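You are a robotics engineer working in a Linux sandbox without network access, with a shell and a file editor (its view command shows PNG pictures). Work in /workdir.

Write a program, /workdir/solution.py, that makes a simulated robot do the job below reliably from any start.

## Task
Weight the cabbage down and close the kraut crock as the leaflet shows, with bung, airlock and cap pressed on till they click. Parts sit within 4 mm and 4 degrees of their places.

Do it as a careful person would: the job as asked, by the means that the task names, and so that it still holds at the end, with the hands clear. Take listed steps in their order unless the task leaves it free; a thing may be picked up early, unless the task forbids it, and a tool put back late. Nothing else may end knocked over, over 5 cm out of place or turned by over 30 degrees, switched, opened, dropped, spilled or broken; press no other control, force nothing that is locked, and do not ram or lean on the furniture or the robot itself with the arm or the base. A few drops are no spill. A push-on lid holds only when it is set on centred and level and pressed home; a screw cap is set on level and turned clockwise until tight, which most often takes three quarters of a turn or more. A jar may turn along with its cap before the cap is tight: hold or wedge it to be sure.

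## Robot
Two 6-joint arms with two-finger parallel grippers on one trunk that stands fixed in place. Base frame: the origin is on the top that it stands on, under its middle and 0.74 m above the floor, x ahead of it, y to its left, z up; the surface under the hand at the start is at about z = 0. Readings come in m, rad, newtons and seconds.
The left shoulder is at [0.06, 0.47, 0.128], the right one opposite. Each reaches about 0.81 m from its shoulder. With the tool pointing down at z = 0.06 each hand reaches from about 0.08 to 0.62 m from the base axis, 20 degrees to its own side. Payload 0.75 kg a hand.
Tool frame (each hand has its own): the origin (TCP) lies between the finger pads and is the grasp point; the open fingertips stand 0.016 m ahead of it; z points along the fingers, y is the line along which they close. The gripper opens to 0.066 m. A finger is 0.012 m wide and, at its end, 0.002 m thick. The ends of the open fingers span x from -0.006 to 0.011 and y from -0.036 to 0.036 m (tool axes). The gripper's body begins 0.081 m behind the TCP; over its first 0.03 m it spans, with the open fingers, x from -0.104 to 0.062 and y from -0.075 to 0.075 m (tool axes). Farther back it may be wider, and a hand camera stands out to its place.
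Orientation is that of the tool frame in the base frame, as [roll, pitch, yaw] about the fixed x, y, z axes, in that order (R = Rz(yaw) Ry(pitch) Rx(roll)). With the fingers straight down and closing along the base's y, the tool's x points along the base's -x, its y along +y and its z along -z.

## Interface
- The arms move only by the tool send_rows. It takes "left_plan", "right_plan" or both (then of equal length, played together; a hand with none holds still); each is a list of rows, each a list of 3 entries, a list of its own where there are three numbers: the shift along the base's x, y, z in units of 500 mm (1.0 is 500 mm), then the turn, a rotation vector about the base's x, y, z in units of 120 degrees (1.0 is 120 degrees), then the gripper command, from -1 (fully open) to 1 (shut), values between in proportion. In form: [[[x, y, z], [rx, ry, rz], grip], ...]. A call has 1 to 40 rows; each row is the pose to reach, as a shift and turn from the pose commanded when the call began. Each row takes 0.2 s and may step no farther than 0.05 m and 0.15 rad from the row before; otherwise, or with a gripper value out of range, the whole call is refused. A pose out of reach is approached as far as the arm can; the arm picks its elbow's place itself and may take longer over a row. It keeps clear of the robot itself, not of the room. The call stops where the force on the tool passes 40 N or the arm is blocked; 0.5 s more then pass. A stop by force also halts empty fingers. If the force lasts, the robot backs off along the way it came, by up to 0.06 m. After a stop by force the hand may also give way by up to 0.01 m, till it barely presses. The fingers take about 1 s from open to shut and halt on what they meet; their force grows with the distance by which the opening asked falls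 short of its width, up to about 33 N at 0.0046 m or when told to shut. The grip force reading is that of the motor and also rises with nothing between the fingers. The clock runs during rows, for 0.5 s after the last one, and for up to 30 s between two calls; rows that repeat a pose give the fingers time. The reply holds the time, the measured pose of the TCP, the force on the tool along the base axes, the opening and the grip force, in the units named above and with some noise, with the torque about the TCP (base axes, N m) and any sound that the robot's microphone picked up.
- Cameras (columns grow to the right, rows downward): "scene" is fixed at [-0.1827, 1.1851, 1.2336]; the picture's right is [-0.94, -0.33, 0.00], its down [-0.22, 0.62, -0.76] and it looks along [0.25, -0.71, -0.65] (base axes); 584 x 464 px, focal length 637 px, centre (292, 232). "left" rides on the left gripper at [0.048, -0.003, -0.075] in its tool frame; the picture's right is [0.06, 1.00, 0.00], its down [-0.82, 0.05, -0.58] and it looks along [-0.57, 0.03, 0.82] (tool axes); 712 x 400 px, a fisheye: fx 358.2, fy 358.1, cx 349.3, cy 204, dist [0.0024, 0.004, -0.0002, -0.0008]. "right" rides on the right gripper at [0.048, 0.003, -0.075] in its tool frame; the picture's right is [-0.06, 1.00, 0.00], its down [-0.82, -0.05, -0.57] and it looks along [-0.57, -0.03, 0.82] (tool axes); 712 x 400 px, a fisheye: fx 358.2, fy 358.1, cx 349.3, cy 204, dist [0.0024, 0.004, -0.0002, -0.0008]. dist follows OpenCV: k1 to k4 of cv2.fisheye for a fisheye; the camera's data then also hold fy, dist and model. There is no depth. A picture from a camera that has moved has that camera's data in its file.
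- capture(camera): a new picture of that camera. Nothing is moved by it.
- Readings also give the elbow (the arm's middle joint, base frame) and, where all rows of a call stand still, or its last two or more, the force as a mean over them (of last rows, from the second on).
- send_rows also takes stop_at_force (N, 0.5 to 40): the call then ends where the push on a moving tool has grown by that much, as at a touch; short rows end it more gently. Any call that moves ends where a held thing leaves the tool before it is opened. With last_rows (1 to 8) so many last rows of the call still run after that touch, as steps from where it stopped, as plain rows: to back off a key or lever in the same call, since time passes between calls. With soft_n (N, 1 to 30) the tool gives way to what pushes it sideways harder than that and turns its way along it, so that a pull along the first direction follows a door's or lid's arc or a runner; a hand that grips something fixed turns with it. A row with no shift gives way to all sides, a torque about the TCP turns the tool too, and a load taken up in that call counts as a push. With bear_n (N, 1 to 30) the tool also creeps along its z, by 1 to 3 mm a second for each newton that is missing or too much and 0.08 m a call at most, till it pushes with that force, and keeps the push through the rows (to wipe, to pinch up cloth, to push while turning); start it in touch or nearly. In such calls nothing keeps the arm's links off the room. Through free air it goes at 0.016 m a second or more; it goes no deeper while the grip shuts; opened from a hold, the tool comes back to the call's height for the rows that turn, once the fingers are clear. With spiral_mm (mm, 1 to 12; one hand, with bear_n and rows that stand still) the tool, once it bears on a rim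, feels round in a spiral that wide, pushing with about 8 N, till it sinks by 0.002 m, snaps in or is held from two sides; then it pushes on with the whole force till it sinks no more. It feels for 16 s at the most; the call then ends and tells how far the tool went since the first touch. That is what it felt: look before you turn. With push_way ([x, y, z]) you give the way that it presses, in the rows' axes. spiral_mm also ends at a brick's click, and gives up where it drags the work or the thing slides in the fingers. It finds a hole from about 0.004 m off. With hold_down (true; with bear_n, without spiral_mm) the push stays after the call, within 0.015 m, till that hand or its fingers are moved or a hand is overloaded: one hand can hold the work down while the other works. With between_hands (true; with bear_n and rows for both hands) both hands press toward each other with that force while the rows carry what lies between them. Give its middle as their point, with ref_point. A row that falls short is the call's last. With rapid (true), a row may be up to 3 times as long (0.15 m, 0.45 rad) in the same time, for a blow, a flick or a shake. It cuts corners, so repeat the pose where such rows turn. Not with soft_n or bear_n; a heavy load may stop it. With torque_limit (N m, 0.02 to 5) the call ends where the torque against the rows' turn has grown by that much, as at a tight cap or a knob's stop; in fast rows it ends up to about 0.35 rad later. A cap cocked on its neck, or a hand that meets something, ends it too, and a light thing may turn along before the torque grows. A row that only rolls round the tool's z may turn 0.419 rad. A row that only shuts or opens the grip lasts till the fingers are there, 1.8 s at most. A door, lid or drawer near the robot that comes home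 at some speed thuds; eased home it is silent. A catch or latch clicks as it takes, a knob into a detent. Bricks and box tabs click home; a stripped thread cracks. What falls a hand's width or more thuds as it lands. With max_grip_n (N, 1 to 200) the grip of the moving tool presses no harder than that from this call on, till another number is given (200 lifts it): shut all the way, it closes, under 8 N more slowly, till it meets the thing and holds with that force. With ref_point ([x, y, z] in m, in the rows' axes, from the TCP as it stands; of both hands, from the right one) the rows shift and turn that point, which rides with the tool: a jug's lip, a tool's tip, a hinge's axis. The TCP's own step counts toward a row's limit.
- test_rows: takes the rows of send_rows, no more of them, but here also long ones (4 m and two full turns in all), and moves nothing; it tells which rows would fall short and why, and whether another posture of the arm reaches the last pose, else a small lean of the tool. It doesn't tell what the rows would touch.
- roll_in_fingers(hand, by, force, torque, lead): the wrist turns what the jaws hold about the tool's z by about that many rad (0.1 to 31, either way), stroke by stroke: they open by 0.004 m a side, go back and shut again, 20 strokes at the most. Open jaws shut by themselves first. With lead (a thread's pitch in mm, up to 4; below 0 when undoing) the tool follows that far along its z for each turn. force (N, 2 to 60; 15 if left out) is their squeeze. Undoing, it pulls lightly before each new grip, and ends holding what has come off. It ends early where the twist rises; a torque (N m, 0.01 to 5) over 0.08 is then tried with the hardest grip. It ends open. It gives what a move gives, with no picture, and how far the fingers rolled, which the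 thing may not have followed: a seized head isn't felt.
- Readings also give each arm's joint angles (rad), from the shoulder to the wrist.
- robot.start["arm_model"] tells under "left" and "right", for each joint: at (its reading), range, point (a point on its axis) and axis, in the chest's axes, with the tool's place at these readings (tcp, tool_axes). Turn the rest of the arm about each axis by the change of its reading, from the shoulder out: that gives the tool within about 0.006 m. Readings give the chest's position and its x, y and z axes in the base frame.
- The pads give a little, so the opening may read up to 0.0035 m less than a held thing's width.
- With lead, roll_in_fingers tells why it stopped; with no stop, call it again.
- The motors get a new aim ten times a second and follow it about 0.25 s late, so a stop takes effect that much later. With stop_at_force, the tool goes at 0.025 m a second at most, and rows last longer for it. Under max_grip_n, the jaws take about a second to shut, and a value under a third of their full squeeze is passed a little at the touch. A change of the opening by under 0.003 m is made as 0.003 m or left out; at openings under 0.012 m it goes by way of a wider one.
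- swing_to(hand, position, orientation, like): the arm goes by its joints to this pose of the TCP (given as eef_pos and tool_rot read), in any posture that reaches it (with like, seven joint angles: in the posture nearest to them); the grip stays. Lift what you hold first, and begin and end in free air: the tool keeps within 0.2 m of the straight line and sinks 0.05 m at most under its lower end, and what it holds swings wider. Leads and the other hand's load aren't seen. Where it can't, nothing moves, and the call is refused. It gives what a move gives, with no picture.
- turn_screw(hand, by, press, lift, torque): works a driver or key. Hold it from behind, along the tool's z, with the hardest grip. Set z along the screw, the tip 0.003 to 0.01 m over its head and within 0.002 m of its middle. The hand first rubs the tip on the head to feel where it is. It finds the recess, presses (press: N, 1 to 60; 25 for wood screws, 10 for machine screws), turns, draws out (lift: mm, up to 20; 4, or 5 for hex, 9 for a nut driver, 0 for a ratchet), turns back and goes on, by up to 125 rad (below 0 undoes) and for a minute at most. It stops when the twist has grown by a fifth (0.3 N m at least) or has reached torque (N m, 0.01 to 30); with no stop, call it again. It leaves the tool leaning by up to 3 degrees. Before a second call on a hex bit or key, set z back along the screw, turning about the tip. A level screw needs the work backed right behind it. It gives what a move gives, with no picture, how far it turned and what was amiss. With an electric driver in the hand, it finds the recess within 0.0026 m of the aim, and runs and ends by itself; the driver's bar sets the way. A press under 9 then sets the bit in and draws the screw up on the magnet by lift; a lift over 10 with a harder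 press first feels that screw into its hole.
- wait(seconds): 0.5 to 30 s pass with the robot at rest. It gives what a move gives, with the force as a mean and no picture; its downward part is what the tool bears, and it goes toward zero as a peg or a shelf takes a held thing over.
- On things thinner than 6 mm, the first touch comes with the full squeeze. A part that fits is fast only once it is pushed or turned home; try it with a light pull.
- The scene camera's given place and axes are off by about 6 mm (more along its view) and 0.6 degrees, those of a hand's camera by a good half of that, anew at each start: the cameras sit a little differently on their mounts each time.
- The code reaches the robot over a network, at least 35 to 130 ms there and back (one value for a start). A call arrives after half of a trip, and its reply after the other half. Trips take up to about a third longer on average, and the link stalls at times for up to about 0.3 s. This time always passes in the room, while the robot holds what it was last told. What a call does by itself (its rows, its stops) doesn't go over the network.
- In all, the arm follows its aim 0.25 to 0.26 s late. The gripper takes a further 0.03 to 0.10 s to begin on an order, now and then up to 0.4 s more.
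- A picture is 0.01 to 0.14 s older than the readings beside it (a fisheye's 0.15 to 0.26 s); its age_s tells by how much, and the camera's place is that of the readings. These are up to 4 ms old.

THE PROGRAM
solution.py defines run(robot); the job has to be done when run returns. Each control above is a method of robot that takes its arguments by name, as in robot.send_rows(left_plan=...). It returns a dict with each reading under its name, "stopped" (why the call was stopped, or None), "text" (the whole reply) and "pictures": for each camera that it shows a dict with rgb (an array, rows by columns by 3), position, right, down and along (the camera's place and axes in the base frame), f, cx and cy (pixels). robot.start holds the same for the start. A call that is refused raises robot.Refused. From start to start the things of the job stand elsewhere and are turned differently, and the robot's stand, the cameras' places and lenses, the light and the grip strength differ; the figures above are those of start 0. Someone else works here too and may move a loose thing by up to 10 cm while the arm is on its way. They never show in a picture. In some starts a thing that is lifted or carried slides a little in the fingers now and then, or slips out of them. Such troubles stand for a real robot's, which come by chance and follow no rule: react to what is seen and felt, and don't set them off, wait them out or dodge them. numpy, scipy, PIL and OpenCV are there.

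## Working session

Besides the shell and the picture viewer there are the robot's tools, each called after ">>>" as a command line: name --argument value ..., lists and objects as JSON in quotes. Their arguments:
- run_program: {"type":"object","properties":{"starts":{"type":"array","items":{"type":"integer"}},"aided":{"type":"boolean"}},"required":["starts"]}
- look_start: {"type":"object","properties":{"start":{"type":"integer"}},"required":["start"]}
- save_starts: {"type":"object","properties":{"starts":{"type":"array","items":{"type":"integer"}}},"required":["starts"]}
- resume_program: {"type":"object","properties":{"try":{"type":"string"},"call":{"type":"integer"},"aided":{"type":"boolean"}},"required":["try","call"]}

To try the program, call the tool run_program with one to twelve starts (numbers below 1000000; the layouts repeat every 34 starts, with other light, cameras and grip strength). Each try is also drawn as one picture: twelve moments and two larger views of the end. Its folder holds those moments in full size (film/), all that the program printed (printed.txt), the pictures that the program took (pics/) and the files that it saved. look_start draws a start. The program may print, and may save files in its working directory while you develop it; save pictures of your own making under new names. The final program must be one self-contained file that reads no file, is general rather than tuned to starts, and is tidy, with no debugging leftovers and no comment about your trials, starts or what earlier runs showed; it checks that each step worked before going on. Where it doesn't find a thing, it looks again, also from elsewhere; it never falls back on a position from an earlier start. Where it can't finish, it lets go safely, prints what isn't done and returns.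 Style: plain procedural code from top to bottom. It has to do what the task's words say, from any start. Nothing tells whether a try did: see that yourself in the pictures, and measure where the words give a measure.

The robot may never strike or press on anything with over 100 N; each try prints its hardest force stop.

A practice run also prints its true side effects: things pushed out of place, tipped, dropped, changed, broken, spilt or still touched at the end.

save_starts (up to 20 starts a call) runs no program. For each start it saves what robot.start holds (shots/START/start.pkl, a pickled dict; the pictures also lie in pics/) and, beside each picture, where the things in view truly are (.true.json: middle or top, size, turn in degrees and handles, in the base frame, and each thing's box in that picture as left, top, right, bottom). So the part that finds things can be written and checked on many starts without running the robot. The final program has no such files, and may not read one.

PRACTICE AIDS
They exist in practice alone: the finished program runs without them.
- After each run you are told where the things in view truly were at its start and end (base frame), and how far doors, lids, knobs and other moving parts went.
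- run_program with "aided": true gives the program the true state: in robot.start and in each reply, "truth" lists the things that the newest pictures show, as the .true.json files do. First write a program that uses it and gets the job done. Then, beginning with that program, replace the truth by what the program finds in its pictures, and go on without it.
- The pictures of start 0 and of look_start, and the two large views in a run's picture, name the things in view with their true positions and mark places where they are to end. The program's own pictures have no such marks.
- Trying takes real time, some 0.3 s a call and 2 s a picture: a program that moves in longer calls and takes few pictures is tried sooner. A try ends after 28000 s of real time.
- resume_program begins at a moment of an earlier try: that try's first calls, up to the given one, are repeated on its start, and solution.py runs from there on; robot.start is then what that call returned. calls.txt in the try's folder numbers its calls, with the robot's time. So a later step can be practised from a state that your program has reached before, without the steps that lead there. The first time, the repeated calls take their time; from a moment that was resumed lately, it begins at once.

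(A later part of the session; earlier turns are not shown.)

```bash
cd /workdir && cat src/45_cameras.py src/50_find.py
```

```text
# ---------------------------------------------------------------- placing the cameras

def viewpoints(hand, target, distance, elevation, azimuth, roll, off_axis):
    """Tool poses whose camera sees the target from the given sides, off_axis from the tool's z."""
    sight_line = turn(Z, azimuth) @ turn(Y, np.pi / 2 + np.asarray(elevation)) @ turn(Z, roll)
    rotation = sight_line @ turn(Y, off_axis)
    eye = target - sight_line[..., 2] * np.asarray(distance)[..., None]
    return frame(rotation, eye - rotation @ MOUNT[hand][:3, 3])


def views_of(hand, target, distances, elevations, avoid=()):
    """Free postures from which the hand's camera sees the target, clear of the other arm's postures."""
    count = 3000
    poses = viewpoints(hand, target, DICE.uniform(*distances, count), DICE.uniform(*elevations, count) * DEG,
                       DICE.uniform(-np.pi, np.pi, count), DICE.uniform(-np.pi, np.pi, count), np.full(count, 22 * DEG))
    postures = joints_for(hand, poses)
    postures = postures[joint_room(postures) > 0.05]
    return postures[is_clear(hand, postures, target, avoid)]


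def is_free(hand, postures, avoid):
    return rooms(hand, postures, avoid).min(-1) > 0.026


def is_clear(hand, postures, target, avoid):
    """Which postures are free, with nothing between the camera and the target."""
    avoid = avoid or [joints(other(hand))]
    eyes = moved(tool_at(hand, postures), MOUNT[hand][None, :3, 3])
    sight_lines = eyes + (target - eyes) * np.linspace(0, 0.6, 8)[:, None]
    clear = is_free(hand, postures, avoid) & (room_around(sight_lines).min(-1) > 0.005)
    for posture in avoid:
        centres, radii = arm_balls(other(hand), posture)
        clear &= np.all(norm(sight_lines[..., None, :] - centres, axis=-1) > radii + 0.02, axis=(-1, -2))
    return clear


def go_to_any(hand, postures):
    """Travel to the first of these postures that the arm finds a way to; tells whether there was one."""
    for posture in postures[:4]:
        path = route(hand, posture)
        if path:
            sweep(hand, path)
            return True
    return False


def tour(hand, target, count, distances, elevations):
    """Visit postures that see the target and differ as much as may be; yields at each."""
    postures, taken = views_of(hand, target, distances, elevations), [joints(hand)]
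    for _ in range(count):
        novelty = norm((postures[:, None] - taken) * (2, 2, 2, 2, 2, 0.7), axis=2).min(1)
        if go_to_any(hand, postures[np.argsort(-novelty)]):
            taken.append(joints(hand))
            yield


def study(hand, count, *things):
    """Measure things from several sides, which also calibrates the arm; tells how often the first was seen."""
    target = moved(pose_of(things[0]), things[0].shape.skin).mean(0)
    return sum(things[0].name in observe(hand, *things) for _ in tour(hand, target, count, (0.22, 0.34), (30, 85)))


def watch(hand, target, elevations, avoid):
    """Put the idle hand's camera where it sees the target while the other arm works."""
    pose = inv(tool(hand) @ MOUNT[hand]) @ np.r_[target, 1]
    eye = (tool(hand) @ MOUNT[hand])[:3, 3]
    if (abs(pose[0]) < 0.15 * pose[2] and -0.4 < pose[1] / pose[2] < 0 and pose[2] < 0.33
            and elevations[0] - 8 < 90 - angle_between(eye - target, Z) / DEG < elevations[1] + 8
            and is_clear(hand, joints(hand)[None], target, avoid)[0]):
        return True
    postures = views_of(hand, target, (0.19, 0.3), elevations, [*avoid, joints(other(hand))])
    tools = tool_at(hand, postures)
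    costs = 10 * norm(tools[:, :3, 3] - target, axis=1) - tools[:, 2, 0] * 0.3 + 0.05 / joint_room(postures)
    if go_to_any(hand, postures[np.argsort(costs)]):
        return True
    rest(hand)
    return False


# ---------------------------------------------------------------- finding the things

CELL = 0.004
# A part may have come to rest on the table, the gasket's rest, the drying block, in the crock, on the lid or on the airlock.
REST_HEIGHT = 0.016
FLOORS = (0, REST_HEIGHT, 0.03, 0.075, 0.132, 0.225)
TABLE = corners(np.arange(205) * CELL - 0.06, np.arange(425) * CELL - 0.85, (0,)).reshape(205, 425, 3)


def signs(tint, height, tilts=(0,), period=0, sure=1.3):
    return SimpleNamespace(tint=np.array(tint) * (1, 1, 0.25), height=height, tilts=tilts, period=period, sure=sure)


# What gives a thing away: its section at this height, which differs from the table by this tint (log of red over green,
# of green over blue and of brightness). Then the tilts it may rest at, the turn after which it looks alike, and the
# evidence that is enough.
SIGNS = {"follower": signs((0.01, 0.15, 0.38), 0.0065, period=60),
         "gasket": signs((0.63, 0.11, -0.07), 0.002),
         "cap": signs((0.02, 1.0, 0.15), 0.008),
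         "lid": signs((-0.1, -0.08, 0.4), 0.0105),
         "crock": signs((-0.12, -0.03, 0.3), 0.12),
         "weight": signs((0.23, 0.18, -0.42), 0.015, period=360),
         "cabbage": signs((-0.28, 0.18, 0.29), 0.068, sure=0.55),
         "tamper": signs((0.1, 0.28, 0.15), 0.045),
         "salt box": signs((0.11, -0.04, -0.32), 0.107, period=180, sure=1.1),
         "leaflet": signs((-0.13, -0.13, 0.59), 0.004, period=360),
         "block": signs((0.02, 0.15, 0.39), 0.027, period=180),
         "rest": signs((0.07, 0.21, 0.21), 0.004, period=180),
         "float": signs((0.9, 0.02, -0.29), 0.016, (0, 90)),
         "bung": signs((-0.13, -0.2, -0.63), 0.017, (0, 180, 70, 90)),
         "airlock": signs((-0.2, -0.2, 0.45), 0.0177, (90,))}


def grain(image, faint):
    """The edges of an image: the cosine and sine of twice their angle, which fade where the edge is faint."""
    across, down = (np.atleast_3d(cv2.Sobel(image, -1, *order, scale=0.125)) for order in ((1, 0), (0, 1)))
    xx, xy, yy = (np.sum(a * b, 2) for a, b in ((across, across), (across, down), (down, down)))
    return np.array([xx - yy, 2 * xy]) / (xx + yy + faint ** 2)


def plan_view(pictures, height, tint):
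    """Maps of the level at this height, as means over the pictures: likeness to the tint, and edges."""
    total, views = np.zeros((3, *TABLE.shape[:2])), np.zeros(TABLE.shape[:2])
    for picture in pictures:
        points = moved(inv(camera_of(picture)), TABLE + height * Z)
        shown = (norm(points, axis=-1) < 0.65) & (points[..., 2] > 0.1)
        shown[shown] = in_view(picture, points[shown])
        if shown.sum() > 300:
            logs = np.log(sample(cv2.GaussianBlur(picture.rgb, (0, 0), 1.3), project(picture, points)) + 8.0)
            colours = logs @ np.array([[1, 0, 1 / 12], [-1, 1, 1 / 12], [0, -1, 1 / 12]])
            likeness = np.exp(-3 * np.sum((colours - np.median(colours[shown], 0) - tint) ** 2, -1) / (tint @ tint))
            weight = cv2.erode(shown * 1.0, None) * 0.15 / np.maximum(np.sum(points ** 2, -1), 0.09)
            total += weight * np.array([likeness, *grain(logs, 0.07)])
            views += weight
    return total / (views + 0.2)


def resting_poses(kind, floor):
    """The poses in which the kind may rest at this height."""
    poses = []
    for tilt in SIGNS[kind].tilts:
        period = 360 if tilt % 180 else SIGNS[kind].period or 1
        for yaw in np.arange(0, period, 15 if SHAPES[kind].extent < 0.15 else 4):
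            pose = frame(turn(Z, yaw * DEG) @ turn(Y, tilt * DEG))
            poses.append(shifted(pose, (floor - (moved(pose, SHAPES[kind].skin)[:, 2].min() if tilt else 0)) * Z))
    return poses


def candidates(kind, pictures, floor):
    """Spots where the pictures show something like the kind, best first: their strength and the likeliest poses."""
    height, poses = floor + SIGNS[kind].height, resting_poses(kind, floor)
    maps, reach = plan_view(pictures, height, SIGNS[kind].tint), int(SHAPES[kind].extent / CELL) + 6
    steps = np.arange(-reach, reach + 1) * CELL
    level, strengths = corners(steps, steps, (height,)).reshape(len(steps), -1, 3), []

    def section_of(pose):
        distance = np.min([distance_to(solid, moved(inv(pose), level)) for solid in SHAPES[kind].solids], 0)
        return np.clip(0.5 - distance / CELL, 0, 1), (CELL < distance) & (distance < 5 * CELL)

    for pose in poses:
        pose[:2, 3] -= level[section_of(pose)[0] > 0.5].mean(0)[:2]
        section, around = section_of(pose)
        outline = grain(section, 0.3)
        kernels = [section / section.sum() - 0.7 * around / around.sum(), *outline / norm(outline, axis=0).sum()]
        strengths.append(sum(cv2.filter2D(layer, -1, kernel, borderType=cv2.BORDER_CONSTANT)
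                             for layer, kernel in zip(maps, kernels)))
    strengths, poses = np.array(strengths), np.array(poses)
    best, level_poses = strengths.max(0), np.abs(poses[:, 2, 2]) > 0.99
    peaks = np.argwhere(best >= cv2.dilate(best, np.ones((11, 11))))
    return [(best[i, j], shifted(poses[np.argsort(-strengths[:, i, j] - level_poses)[:16 if reach < 25 else 6]], TABLE[i, j]))
            for i, j in sorted(peaks, key=lambda cell: -best[tuple(cell)])[:5]]


def best_views(thing, pictures):
    """The pictures that show a fair part of the thing, those that show it best first."""
    merits = []
    for picture in pictures:
        pose = inv(camera_of(picture)) @ pose_of(thing)
        share = shown_edges(picture, thing, pose)[1] if norm(pose[:3, 3]) < 0.75 else 0
        merits.append((share > 0.3) * share / norm(pose[:3, 3]))
    return [pictures[k] for k in np.argsort(merits)[::-1] if merits[k] > 0]


def best_trials(thing, pictures, poses, first_views):
    """Try the poses on the best pictures and the likeliest three on more; gives their evidence and fitted poses."""
    thing.site.anchor = poses[0]
    views, firsts, trials = best_views(thing, pictures)[:first_views], [], []
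    for thing.site.anchor in poses:
        firsts.append(rehearse(thing, views)[0].sum())
    for thing.site.anchor in poses[np.argsort(firsts)[::-1][:3]]:
        qualities, pose = rehearse(thing, best_views(thing, pictures)[:5])
        trials.append(SimpleNamespace(evidence=np.sum(qualities - 0.28), qualities=qualities, site=thing.site, pose=pose))
    return trials


def tumbled_poses(kind, resting):
    """Poses in all attitudes at the spot of a resting pose."""
    skin = SHAPES[kind].skin
    poses = frame(Rotation.create_group("I").as_matrix() @ turn((0.2, 0.3, 0.1)))
    poses = poses[poses[:, 2, 2] > 0] if kind in ("gasket", *CUPS) else poses
    here, there = moved(resting, skin), moved(poses, skin)
    return shifted(poses, np.c_[here[:, :2].mean(0) - there[..., :2].mean(1), here[:, 2].min() - there[..., 2].min(1)])


def find(name, pictures, floors, may_lean=False):
    """Enter the thing if the pictures show it resting at one of these heights; if not, gives the likeliest spots."""
    kind, trials = name.rstrip(" 12"), []
    spots = [(strength, poses) for floor in floors for strength, poses in candidates(kind, pictures, floor)
             if floor <= REST_HEIGHT or room_around(poses[:1, :3, 3] * (1, 1, 0) + floor * Z)[0] < min(floor - 0.005, SHAPES[kind].extent)]
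    spots = sorted(spots, key=lambda spot: -spot[0])[:5]
    doubt = 0.02 if kind in ("leaflet", "cabbage") else 0.008
    thing = add_thing(name, kind, frame(), spread((doubt, doubt, 0.0005), (0.4, 0.4, 7)))

    def consider(strength, poses, first_views):
        for trial in best_trials(thing, pictures, poses, first_views):
            trial.evidence += strength
            trials.append(trial)
        return max(trials, key=lambda trial: trial.evidence)

    for strength, poses in spots:
        if kind == "leaflet":
            poses = np.concatenate([poses[:2] @ frame(origin=slide * X) for slide in np.arange(-3, 4) * 0.04])
        if not trials or strength > 0.6 * spots[0][0] or best.evidence < SIGNS[kind].sure:
            best = consider(strength, poses, 6 if kind == "leaflet" else 1)
    if may_lean and (best.evidence < SIGNS[kind].sure or best.qualities.mean() < 0.55):
        thing.site = site(frame(), spread(0.008, 12))
        for strength, poses in spots[:2]:
            best = consider(strength - 0.4, np.concatenate([poses[:6], tumbled_poses(kind, poses[0])]), 1)
    world.trials = sorted(trials, key=lambda trial: -trial.evidence)
    note('  find', name, [(round(float(t.evidence), 2), t.qualities.round(2).tolist(), (t.pose[:3, 3] * 1e3).round().tolist(), round(angle_between(t.pose[:3, 2], Z) / DEG)) for t in (best, *[t for t in world.trials if norm(t.pose[:3, 3] - best.pose[:3, 3]) > 0.07 or t.site is not best.site][:1])])
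    if best.evidence < SIGNS[kind].sure:
        del world.things[name]
        return [poses[0, :3, 3] for _, poses in spots]
    thing.site, thing.site.anchor = best.site, best.pose
    if kind in ("crock", *HOLDS):
        for picture in best_views(thing, pictures)[:6]:
            accept(sight(picture, thing))
        calibrate()
    return []


def scan(hand, pictures, count):
    """Add pictures, taken from high up, of what those so far show least well."""
    cells = TABLE[25:180:8, 50:-50:8].reshape(-1, 3) + 0.015 * Z
    side = 1 if hand == "left" else -1

    def merits(picture):
        points = moved(inv(camera_of(picture)), cells)
        return in_view(picture, points) * 0.15 / np.maximum(np.sum(points ** 2, 1), 0.15)

    def merits_at(posture):
        arms = arms_now()
        arms[hand].read = posture - joints(hand) + arms[hand].read
        return merits(SimpleNamespace(**{**vars(pictures[-1]), "arms": arms}))

    rest(other(hand))
    pictures.append(look(hand))
    postures = DICE.uniform((-1.5, -0.7, 0.9, -0.5, 1.4, -1.2), (0.3, 0.3, 1.9, 0.5, 2.05, 1.2), (4000, 6))
    postures *= (side, 1, 1, side, 1, side)
    heights = tool_at(hand, postures)[:, 2, 3]
    postures = postures[(0.29 < heights) & (heights < 0.34)]
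    postures = postures[is_free(hand, postures, [REST])][:200]
    gains = np.array([merits_at(posture) for posture in postures]) * (side * cells[:, 1] > -0.1)
    for _ in range(count):
        need = np.exp(-sum(map(merits, pictures)))
        if go_to_any(hand, postures[np.argsort(-gains @ need)]):
            pictures.append(look(hand))


def nearer_hand(spot):
    """The hand that gets to a spot best; the other one makes way."""
    hand = "left" if spot[1] > 0 else "right"
    rest(other(hand))
    return hand


def peek(spot, pictures, count):
    """Add close pictures of a spot."""
    hand, nearest = nearer_hand(spot), max(0.2, world.headroom + 0.13 - spot[2])
    pictures += [look(hand) for _ in tour(hand, spot, count, (nearest, nearest + 0.1), (50, 85))]


def search(name, hint):
    """Look for a thing where it was last, and then everywhere."""
    pictures = []
    peek(hint, pictures, 4)
    spots = find(name, pictures, FLOORS, may_lean=True)
    if spots:
        for hand in HANDS:
            scan(hand, pictures, 4)
        spots = find(name, pictures, FLOORS)
    if spots:
        for spot in spots[:3]:
            peek(spot, pictures, 2)
        spots = find(name, pictures, FLOORS, may_lean=True)
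    if spots:
        raise Trouble(f"the {name} is nowhere to be seen")


def hollowness(picture, thing, pose):
    """How much darker than its wall a cup's foot looks, weighted by how well the picture shows it."""
    radius, pose = CUPS[thing.kind][0], inv(camera_of(picture)) @ pose
    wall = moved(pose, arc(radius, 0, 40)[:, :3])
    inside = moved(pose, np.vstack([arc(share * radius, 0, 20)[:, :3] for share in (0.4, 0.7)]))
    bright, dark = (np.percentile(sample(picture.rgb, project(picture, points))[:, 0], share)
                    for points, share in ((wall, 60), (inside, 25)))
    note('    end', unit(pose[:3, 3]) @ pose[:3, 2], in_view(picture, wall, thing).mean(), bright, dark)
    return (np.log((bright + 5) / (dark + 5)) - 0.11) * unit(pose[:3, 3]) @ pose[:3, 2] * in_view(picture, wall, thing).mean()


def look_into_ends(thing):
    """A cup's outline is the same either way round: find out which of its ends is the open one."""
    over = frame(turn(X, np.pi), CUPS[thing.kind][1] * Z)
    middle = moved(pose_of(thing), thing.shape.skin).mean(0)
    hand, signs_of_foot = nearer_hand(middle), [0, 0]
    for k, end in enumerate((np.eye(4), over)):
        postures = views_of(hand, middle, (0.15, 0.22), (20, 85))
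        facing = -unit((tool_at(hand, postures) @ MOUNT[hand])[:, :3, 3] - middle) @ (pose_of(thing) @ end)[:3, 2]
        if go_to_any(hand, postures[np.argsort(-facing)[:np.sum(facing > 0.35)]]):
            picture = look(hand)
            if accept(sight(picture, thing)):
                signs_of_foot[k] = hollowness(picture, thing, pose_of(thing) @ end)
    note('   ends', signs_of_foot)
    if signs_of_foot[1] > signs_of_foot[0]:
        resite(thing, pose_of(thing) @ over, spread(0.001, 2))
```

```bash
cd /workdir && cat src/60_grips.py src/70_handling.py src/80_job.py
```

```text
# ---------------------------------------------------------------- choosing how to hold a part

SPINS = frame(turn(Z, np.arange(24) * 15 * DEG))
APPROACH, GAP = 0.05, 0.005


def grips_of(thing):
    """Tool poses in the thing's frame that pinch it, and a cost for each."""
    width, points, depths = HOLDS[thing.kind]
    options = [(point, depth, flip, lean) for point in points for depth in depths
               for flip in ((0, np.pi) if point[1] else (0,)) for lean in np.arange(-180, 180, 7.5) * DEG]
    grips = np.array([frame(turn(Z, flip) @ turn(Y, np.pi + lean), point) @ frame(origin=(-0.0035, 0, depth - FINGER[0, 0]))
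                      for point, depth, flip, lean in options])
    costs = np.array([0.004 / depth + 80 * norm(np.subtract(point, points[0])) for point, depth, _, _ in options])
    fingers, palm = moved(grips, finger_points(width + GAP)), moved(grips, PALM[:, :3])
    free = np.all([(distance_to(solid, fingers).min(1) > 0.001) & (distance_to(solid, palm) > PALM[:, 3] + 0.004).all(1)
                   for solid in thing.shape.solids], 0)
    return grips[free], costs[free]


def finger_room(poses, thing, gap):
    return room_around(moved(poses, finger_points(HOLDS[thing.kind][0] + 2 * gap)), skip=[thing]).min(-1)


def strain(hand, poses, ways_out, thing, gap):
    """A cost for holding the thing with the tool at these poses, come to along ways_out; infinite if it can't be."""
    costs = np.zeros(poses.shape[:-2])
    for share in (0, 1, 0.4, 0.15):
        there = frame(poses[..., :3, :3], poses[..., :3, 3] + share * ways_out)
        postures = joints_for(hand, there)
        costs += 0.03 / np.maximum(joint_room(postures), 1e-9) + 0.11 / (postures[..., 2] - 0.19)
        costs += np.exp(-4 * np.sum((postures[..., None, :] - world.arms[hand].mishaps) ** 2, -1)).sum(-1) / 2
        left = costs < 50
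        costs[left] += (0.0004 / np.maximum(finger_room(there[left], thing, 0.0005) - 0.0005, 1e-9)
                        + 0.0004 / np.maximum(finger_room(there[left], thing, gap) - 0.0008, 0.0002)
                        + 0.004 / np.maximum(arm_room(hand, postures[left], skip=[thing]) - 0.006, 1e-9))
    return np.where(costs < 50, costs + 2 * (1 + poses[..., 2, 2]), np.inf)


def ways_to_pick(hand, thing, grips):
    """For each grip the best turn of the thing about its own axis, as the tool's pose, and its cost."""
    spins = SPINS[:1] if thing.kind == "weight" else SPINS
    poses = pose_of(thing) @ spins[:, None] @ grips
    costs = strain(hand, poses, -APPROACH * poses[..., :3, 2], thing, GAP) + 8 * np.abs(poses[..., 2, 1])
    return poses[costs.argmin(0), np.arange(len(grips))], costs.min(0)


def plans_for(hand, thing, goals):
    """For each goal pose the best way to bring the thing there with this hand."""
    grips, costs = grips_of(thing)
    picks, pick_costs = ways_to_pick(hand, thing, grips)
    usable = np.isfinite(pick_costs)
    if not usable.any():
        return [SimpleNamespace(cost=np.inf) for _ in goals]
    grips, picks, costs = grips[usable], picks[usable], (costs + pick_costs)[usable]
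    costs = costs + strain(hand, goals[:, None] @ grips, hover_height(thing, goals[0]) * Z, thing, GAP / 2)
    return [SimpleNamespace(hand=hand, pick=picks[k], grip=inv(pose_of(thing)) @ picks[k], place=goal @ grips[k], cost=row[k],
                            goal=goal @ grips[k] @ inv(picks[k]) @ pose_of(thing))
            for goal, row, k in zip(goals, costs, costs.argmin(1))]


def hover_height(thing, goal):
    """How far over its goal the thing is clear of everything beside it."""
    skin = moved(goal, thing.shape.skin)
    lifts = np.arange(0.012, 0.1, 0.002)
    return next((lift for lift in lifts if room_around(skin + lift * Z, skip=[thing]).min() > 0.011), lifts[-1])


# ---------------------------------------------------------------- picking and placing

# How a part sits in the fingers, in the tool's axes: as it was gripped, or after sliding.
FIRM = spread((0.0007, 0.0004, 0.0007), (1, 1, 1.5))
SLID = spread((0.003, 0.0005, 0.004), (2.5, 8, 4))


def site_in_hand(hand, pose, prior):
    pivot = inv(twist(np.eye(3), pose[:3, 3])) @ twist(np.eye(3), 0.01 * Z)
    return site(pose, pivot @ prior @ pivot.T, hand)


def is_holding(hand):
    arm = world.arms[hand]
    width = HOLDS[arm.load.kind][0]
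    if arm.squeeze < 5:
        grip(hand, 0)
    return arm.squeeze > 5 and 0.45 * width < arm.width < width + 0.005


def check_hold(hand):
    if not is_holding(hand):
        raise Trouble(f"the {world.arms[hand].load.name} is not in the fingers")


def gauge(hand, cameras, *beside):
    """Measure how the load sits in the fingers; gives the things seen. It has slid or swung only if that fits clearly better."""
    thing, pictures = world.arms[hand].load, [look(camera) for camera in cameras]
    seen = [fixed.name for fixed in beside if [accept(sight(picture, fixed)) for picture in pictures].count(True)]
    held = own_pose(thing.site)
    firm, slid = site_in_hand(hand, held, FIRM), site_in_hand(hand, held, SLID)

    def trial(place, swing, handicap):
        thing.site, place.anchor = place, frame(turn(Y, swing), 0.01 * Z) @ shifted(held, -0.01 * Z)
        return rehearse(thing, pictures)[0].mean() - handicap, place, place.anchor

    trials = [trial(firm, 0, 0), trial(slid, 0, 0.05)]
    thing.site = firm
    if max(merit for merit, _, _ in trials) < 0.21 and best_views(thing, pictures):
        trials += [trial(slid, side * swing * DEG, 0.21) for swing in range(10, 100, 10) for side in (1, -1)]
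    _, thing.site, thing.site.anchor = max(trials, key=lambda trial: trial[0])
    seen += [thing.name] * any([accept(sight(picture, thing)) for picture in pictures])
    calibrate()
    note('    gauge', cameras, np.array([t[0] for t in trials]) * 100, step_to(held, own_pose(thing.site)) * 1e3, seen)
    compare(world.robot, thing.name)
    return seen


def approach(plan):
    world.arms[plan.hand].opening = OPEN
    travel(plan.hand, joints_for(plan.hand, plan.pick @ frame(origin=-APPROACH * Z)))


def pick(plan, thing):
    """From the approach pose, make sure of the thing, pinch it and lift it."""
    hand, arm = plan.hand, world.arms[plan.hand]
    for backs in ((0.025,), (0.01, 0)):
        if thing.name not in observe(hand, thing):
            miss(thing)
        goal = pose_of(thing) @ plan.grip
        way = goal @ frame(origin=-np.linspace(0, 0.02, 5)[:, None] * Z)
        gap = max((GAP, 0.0035, 0.002, 0.001), key=lambda gap: min(finger_room(way, thing, gap).min(), 0.002) + 0.5 * gap)
        arm.opening = HOLDS[thing.kind][0] + 2 * gap
        for back in backs:
            glide(hand, goal @ frame(origin=-back * Z))
    settle(hand, goal)
    # The closing fingers bring the part to their middle.
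    held = inv(tool(hand)) @ pose_of(thing)
    lift = hover_height(thing, pose_of(thing))
    thing.site, arm.load = site_in_hand(hand, shifted(held, -(held @ plan.grip)[1, 3] * Y), FIRM), thing
    grip(hand, 0)
    note('gripped', thing.name, arm.width, arm.squeeze, step_to(goal, tool(hand)) * 1e3)
    check_hold(hand)
    glide(hand, shifted(tool(hand), max(lift, 0.03) * Z))
    check_hold(hand)


def align(thing, goal, lift):
    """The tool pose that brings the held thing to this height over the goal."""
    return shifted(goal, lift * Z) @ inv(own_pose(thing.site))


def best_goal(hand, goals):
    """Of these goal poses, the one that the load gets to best as it is held."""
    thing = world.arms[hand].load
    costs = strain(hand, align(thing, goals, 0), hover_height(thing, goals[0]) * Z, thing, GAP / 2)
    if not np.isfinite(costs.min()):
        raise Trouble(f"the {thing.name} can't be set down as it is held")
    return goals[costs.argmin()]


def lower(hand, goal, force, past):
    """Lower the load in short steps until it clicks, bears with this force or is that far past the goal."""
    arm, push, clicks = world.arms[hand], 0, world.clicks
    height = step_to(goal, pose_of(arm.load))[2]
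    while height > 0.001 - past and push < 1.3 * force + 12 and world.clicks == clicks:
        aim = max(height - 0.004, -past) if force < 10 else height - 0.0025
        reply = follow(hand, [joints_for(hand, align(arm.load, goal, aim))] * 2, push or None)
        before, height = height, step_to(goal, pose_of(arm.load))[2]
        note('      lower', push, step_to(goal, pose_of(arm.load)) * 1e3, arm.force, arm.width, reply.get('heard'))
        check_hold(hand)
        if before - height > 0.001:
            push = max(push - 2, 0)
        elif push and arm.force[2] > (force if height < 0.006 else 10):
            break
        else:
            push += 3
    return height


def let_go(hand, lift):
    """Open the fingers and draw them off upward."""
    arm = world.arms[hand]
    thing = arm.load
    glide(hand, tool(hand), push=0)
    resite(thing, pose_of(thing), spread(0.002, 2))
    arm.load = None
    grip(hand, min(HOLDS[thing.kind][0] + 1.6 * GAP, OPEN))
    glide(hand, shifted(tool(hand), max(lift, 0.03) * Z))
    grip(hand, OPEN)


def set_down(hand, goal):
    """Put the load on the table and measure how it came to rest."""
    thing = world.arms[hand].load
    travel(hand, joints_for(hand, align(thing, goal, 0.03)))
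    check_hold(hand)
    gauge(hand, [hand])
    settle(hand, align(thing, goal, 0.008), 0.002)
    lower(hand, goal, 6, 0.006)
    let_go(hand, 0.04)
    resite(thing, goal, spread((0.003, 0.003, 0.0005), (1, 1, 4)))
    if observe(hand, thing).count(thing.name) + study(hand, 1, thing) < 2:
        lose(thing)


def lose(thing):
    """Forget where a thing is, but for a hint; till it is found the arms stay over its height. A crock takes its parts along."""
    spot = pose_of(thing)[:3, 3]
    riders = [world.things.pop(name) for name in world.placed if thing.kind == "crock"]
    world.headroom = max(world.headroom, 0.085, *(moved(pose_of(part), part.shape.skin)[:, 2].max()
                                                  for part in [thing, *riders] if thing.kind == "crock"))
    world.lost[thing.name] = SimpleNamespace(hint=spot * (1, 1, 0), riders=[(part, shifted(pose_of(part), -spot)) for part in riders])
    del world.things[thing.name]


def miss(thing):
    lose(thing)
    raise Trouble(f"the {thing.name} is not where it was")


# ---------------------------------------------------------------- the job

def step_of(name, support, height, drop=0.0, clicks=False):
    return SimpleNamespace(name=name, support=support, height=height, drop=drop, clicks=clicks)


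# The leaflet's steps: each part, what it sits on and how high, and from how far over its seat it is let go.
STEPS = [step_of("follower", "crock", 0.070),
         step_of("weight 1", "follower", 0.007),
         step_of("weight 2", "follower", 0.007),
         step_of("gasket", "crock", 0.122, drop=0.015),
         step_of("lid", "crock", 0.1193),
         step_of("bung", "lid", 0.0225, clicks=True),
         step_of("airlock", "bung", 0.0057, clicks=True),
         step_of("float", "airlock", 0.042, drop=0.024),
         step_of("cap", "airlock", 0.072, clicks=True)]
# The plainest things come first: finding them calibrates the arms for the rest.
SOUGHT = ["follower", "lid", "gasket", "cap", "weight 1", "weight 2", "crock", "float", "block", "cabbage 1", "cabbage 2",
          "tamper", "salt box", "leaflet", "rest", "bung", "airlock"]


def wake():
    """Raise both arms and find how each camera sits on its hand."""
    for hand in HANDS:
        resume(hand)
        sweep(hand, [joints(hand), np.r_[joints(hand)[0], REST[1:]], REST])
        fingers = SimpleNamespace(kind="fingers", shape=fingers_shape(world.arms[hand].width),
                                  site=site(np.eye(4), spread(0.0001, 0.05), hand))
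        accept(sight(look(hand), fingers))


def survey():
    """Find the parts and whatever may be in the way; parts that don't show yet count as lost."""
    pictures, spots = [], {}
    for count in (7, 3, 3):
        for hand in HANDS:
            scan(hand, pictures, count)
        for name in SOUGHT:
            if name not in world.things:
                spots[name] = find(name, pictures, [REST_HEIGHT if name == "gasket" else 0])
        if not any(spots.values()):
            break
    for name in ["crock"] + [step.name for step in STEPS]:
        if name not in world.things:
            world.lost[name] = SimpleNamespace(hint=spots[name][0] * (1, 1, 0), riders=[])
    world.headroom = 0.135 if world.lost else 0


def study_crock():
    """Measure the crock and what is in it with both hands; tells whether both saw it."""
    counts = []
    for hand in HANDS:
        rest(other(hand))
        counts.append(study(hand, 4, *(world.things[name] for name in ["crock", *world.placed])))
    if not all(counts):
        miss(world.things["crock"])
    return True


def seat_of(step):
    """The part's place; the second weight lies opposite the first."""
    seat = frame(origin=pose_of(world.things[step.support])[:3, 3] + step.height * Z)
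    if step.name == "weight 2":
        seat[:3, :3] = turn(Z, np.pi + np.arctan2(*pose_of(world.things["weight 1"])[1::-1, 0]))
    return seat


def seats_of(step):
    """The poses in which the part may be let go."""
    seats = shifted(seat_of(step), step.drop * Z) @ SPINS
    if step.name == "weight 1":
        costs = [np.minimum([plan.cost for plan in best_plans(weight, seats)], placing_costs(weight, seats) + 20)
                 for weight in (world.things["weight 1"], world.things["weight 2"])]
        return seats[[np.argmin(costs[0] + np.roll(costs[1], len(seats) // 2))]]
    return seats[:1] if step.name == "weight 2" else seats


def best_plans(thing, goals):
    return [min(pair, key=lambda plan: plan.cost) for pair in zip(*(plans_for(hand, thing, goals) for hand in HANDS))]


def placing_costs(thing, goals):
    """What it costs to set the thing at each goal, if it could be gripped at will."""
    grips, costs = grips_of(thing)
    lift = hover_height(thing, goals[0]) * Z
    return np.min([(costs + strain(hand, goals[:, None] @ grips, lift, thing, GAP / 2)).min(1) for hand in HANDS], 0)


def free_poses(thing, count):
    """Some poses in which the thing may rest on a clear stretch of the table."""
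    spots = DICE.uniform((0.12, -0.45, 0), (0.5, 0.45, 0), (600, 3))
    ring = arc(thing.shape.extent, 0.02, 12)[:, :3]
    room = room_around(spots[:, None] + np.vstack([ring, ring * (0.4, 0.4, 1)]), skip=[thing]).min(1)
    for trace in world.lost.values():
        room -= norm(spots - trace.hint, axis=1) < 0.18 + thing.shape.extent
    spots = spots[np.argsort(-room, kind="stable")[:max(np.sum(room > 0.015), 5)]]
    poses = np.array(resting_poses(thing.kind, 0))
    poses = SPINS[DICE.integers(len(SPINS), size=count)] @ poses[DICE.integers(len(poses), size=count)]
    return shifted(poses, spots[DICE.integers(len(spots), size=count)])


def relay_plan(thing, seats, limit):
    """A way to lay the thing elsewhere on the table, from where it can be brought to its seat."""
    firsts = sorted(best_plans(thing, free_poses(thing, 300)), key=lambda plan: plan.cost)
    here, best = thing.site, None
    for first in firsts[:40]:
        if first.cost < limit:
            thing.site = SimpleNamespace(anchor=first.goal, value=np.zeros(6), holder=None)
            total = first.cost + min(plan.cost for plan in best_plans(thing, seats[::2]))
            if total < limit:
                limit, best = total, first
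    thing.site = here
    return best


def choose_plan(thing, seats):
    """The best move for the thing, and whether this only lays it ready for another grip."""
    plan = min(best_plans(thing, seats), key=lambda plan: plan.cost)
    relay = relay_plan(thing, seats, plan.cost - 3) if plan.cost > 16 else None
    note('==', thing.name, plan.cost, relay and relay.cost)
    if not np.isfinite((relay or plan).cost):
        raise Trouble(f"no way to grip the {thing.name} is free")
    return relay or plan, relay is not None


def post_observer(step, plan, poses):
    """The other arm gets out of the way of these tool poses and, if it can, watches the goal; gives the cameras to use."""
    postures, idle = list(joints_for(plan.hand, np.array(poses))), other(plan.hand)
    elevations = (45, 60) if step.name in ("follower", "weight 1", "weight 2") else (15, 35)
    return [idle] * watch(idle, plan.goal[:3, 3] + 0.02 * Z, elevations, postures) + [plan.hand]


def supports_of(step):
    return [world.things[name] for name in dict.fromkeys([step.support, "crock"])]


def insert(step, plan):
    """Bring the load over its seat and lower it in; gives its pose there and the cameras that see it."""
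    hand, goal = plan.hand, plan.goal
    thing = world.arms[hand].load
    gauge(hand, [hand])
    for _ in range(4):
        goal = best_goal(hand, goal[None] if thing.kind == "weight" else goal @ SPINS)
        lift = hover_height(thing, goal)
        travel(hand, joints_for(hand, align(thing, goal, lift + 0.005)))
        check_hold(hand)
        cameras = post_observer(step, plan, [align(thing, goal, 0), align(thing, goal, lift)])
        glide(hand, align(thing, goal, lift))
        if set(gauge(hand, cameras, *supports_of(step))) <= {thing.name}:
            miss(world.things["crock"])
        seat, clicks = shifted(seat_of(step), step.drop * Z), world.clicks
        goal = seat if step.name == "weight 2" else frame(goal[:3, :3], seat[:3, 3])
        if norm(step_to(tool(hand), align(thing, goal, lift)) * (1, 1, 1, 0.1, 0.1, 0.1)) > 0.02:
            continue
        settle(hand, align(thing, goal, lift - 0.007))
        note('aligned', step_to(goal, pose_of(thing)) * 1e3)
        height = lower(hand, goal, 33 if step.clicks else 8, 0 if step.drop else 0.01)
        if world.clicks > clicks if step.clicks else height < 0.004:
            let_go(hand, lift)
            return shifted(goal, -step.drop * Z), cameras
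        glide(hand, align(thing, goal, lift))
        gauge(hand, cameras)
    raise Trouble(f"the {thing.name} doesn't go home")


def is_seated(step, goal, cameras):
    """Look whether the part sits in its place; one that has not clicked and can't be seen there counts as lost."""
    thing = world.things[step.name]
    resite(thing, goal, spread(0.0005, 0.5) if step.clicks else spread(0.002, 2.5))
    wanted = thing, world.things[step.support]
    seen = sum(thing.name in observe(camera, *wanted) for camera in cameras)
    for hand in (cameras[-1], other(cameras[-1])):
        if seen < 2:
            rest(other(hand))
            seen += study(hand, 2, *wanted)
    error = step_to(seat_of(step), pose_of(thing))
    tilt = norm(error[3:]) if step.name == "weight 2" else angle_between(pose_of(thing)[:3, 2], Z)
    note('seated?', step.name, seen, error[:3] * 1e3, tilt / DEG)
    compare(world.robot, thing.name)
    if not seen and not step.clicks:
        miss(thing)
    return norm(error[:3]) < 0.0035 and (tilt < 3.8 * DEG or step.name == "float")


def attempt(step):
    """One go at a step; tells whether the part now sits in its place."""
    thing = world.things[step.name]
    plan, relay = choose_plan(thing, seats_of(step))
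    hand, idle = plan.hand, other(plan.hand)
    poses = [plan.pick, plan.pick @ frame(origin=-APPROACH * Z), plan.place, shifted(plan.place, hover_height(thing, plan.goal) * Z)]
    note('  ', hand, 'lean', angle_between(plan.pick[:3, 2], -Z) / DEG, angle_between(plan.place[:3, 2], -Z) / DEG, joints_for(hand, poses[0]), joints_for(hand, poses[2]))
    if relay or not is_free(idle, joints(idle)[None], list(joints_for(hand, np.array(poses))))[0]:
        rest(idle)
    approach(plan)
    if not relay and idle in post_observer(step, plan, poses):
        if not {step.support, "crock"} & set(observe(idle, *supports_of(step))):
            miss(world.things["crock"])
    pick(plan, thing)
    if relay:
        set_down(hand, plan.goal)
        return False
    return is_seated(step, *insert(step, plan))


def withdraw():
    """Lift clear what a hand still holds; what it doesn't hold any more is lost."""
    for hand, arm in world.arms.items():
        if arm.load and not is_holding(hand):
            lose(arm.load)
            arm.load = None
        if arm.load:
            glide(hand, shifted(tool(hand), hover_height(arm.load, pose_of(arm.load)) * Z))


def free_hands():
    """Put down what a hand still holds, and bring both arms to rest."""
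    for hand in sorted(HANDS, key=lambda hand: world.arms[hand].load is not None):
        arm = world.arms[hand]
        if arm.load:
            gauge(hand, [hand])
            set_down(hand, best_goal(hand, free_poses(arm.load, 1500)))
        arm.opening = OPEN
        rest(hand)


def find_lost():
    for name, trace in list(world.lost.items()):
        for hand in HANDS:
            rest(hand)
        search(name, trace.hint)
        thing = world.things[name]
        for part, offset in trace.riders:
            add_thing(part.name, part.kind, shifted(offset, pose_of(thing)[:3, 3]), spread((0.001, 0.001, 0.0005), (0.5, 0.5, 10)))
        del world.lost[name]
        world.headroom *= bool(world.lost)
        if name == "crock":
            study_crock()
        elif name in CUPS:
            look_into_ends(thing)


def persist(what, action, *arguments):
    """Repeat an action until it has worked; after trouble, first put things in order."""
    troubled = False
    for _ in range(10):
        try:
            withdraw()
            if troubled and not any(arm.load for arm in world.arms.values()):
                free_hands()
            find_lost()
            if troubled:
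                free_hands()
            troubled = False
            if not world.lost and action(*arguments):
                return
        except Trouble as trouble:
            print(f"{what}: {trouble}")
            troubled = True
            for hand, arm in world.arms.items():
                arm.mishaps = np.vstack([arm.mishaps, joints(hand)])
    raise Trouble(f"{what} did not work out")


def run(robot):
    begin(robot)
    try:
        wake()
        survey()
        persist("measuring the crock", study_crock)
        for step in STEPS:
            persist(f"placing the {step.name}", attempt, step)
            world.placed.append(step.name)
    except (Trouble, robot.Refused) as trouble:
        print(f"Stopped: {trouble}. Not done: {', '.join(step.name for step in STEPS[len(world.placed):])}.")
    try:
        withdraw()
        free_hands()
    except (Trouble, robot.Refused) as trouble:
        print(f"The arms are not at rest: {trouble}.")
```

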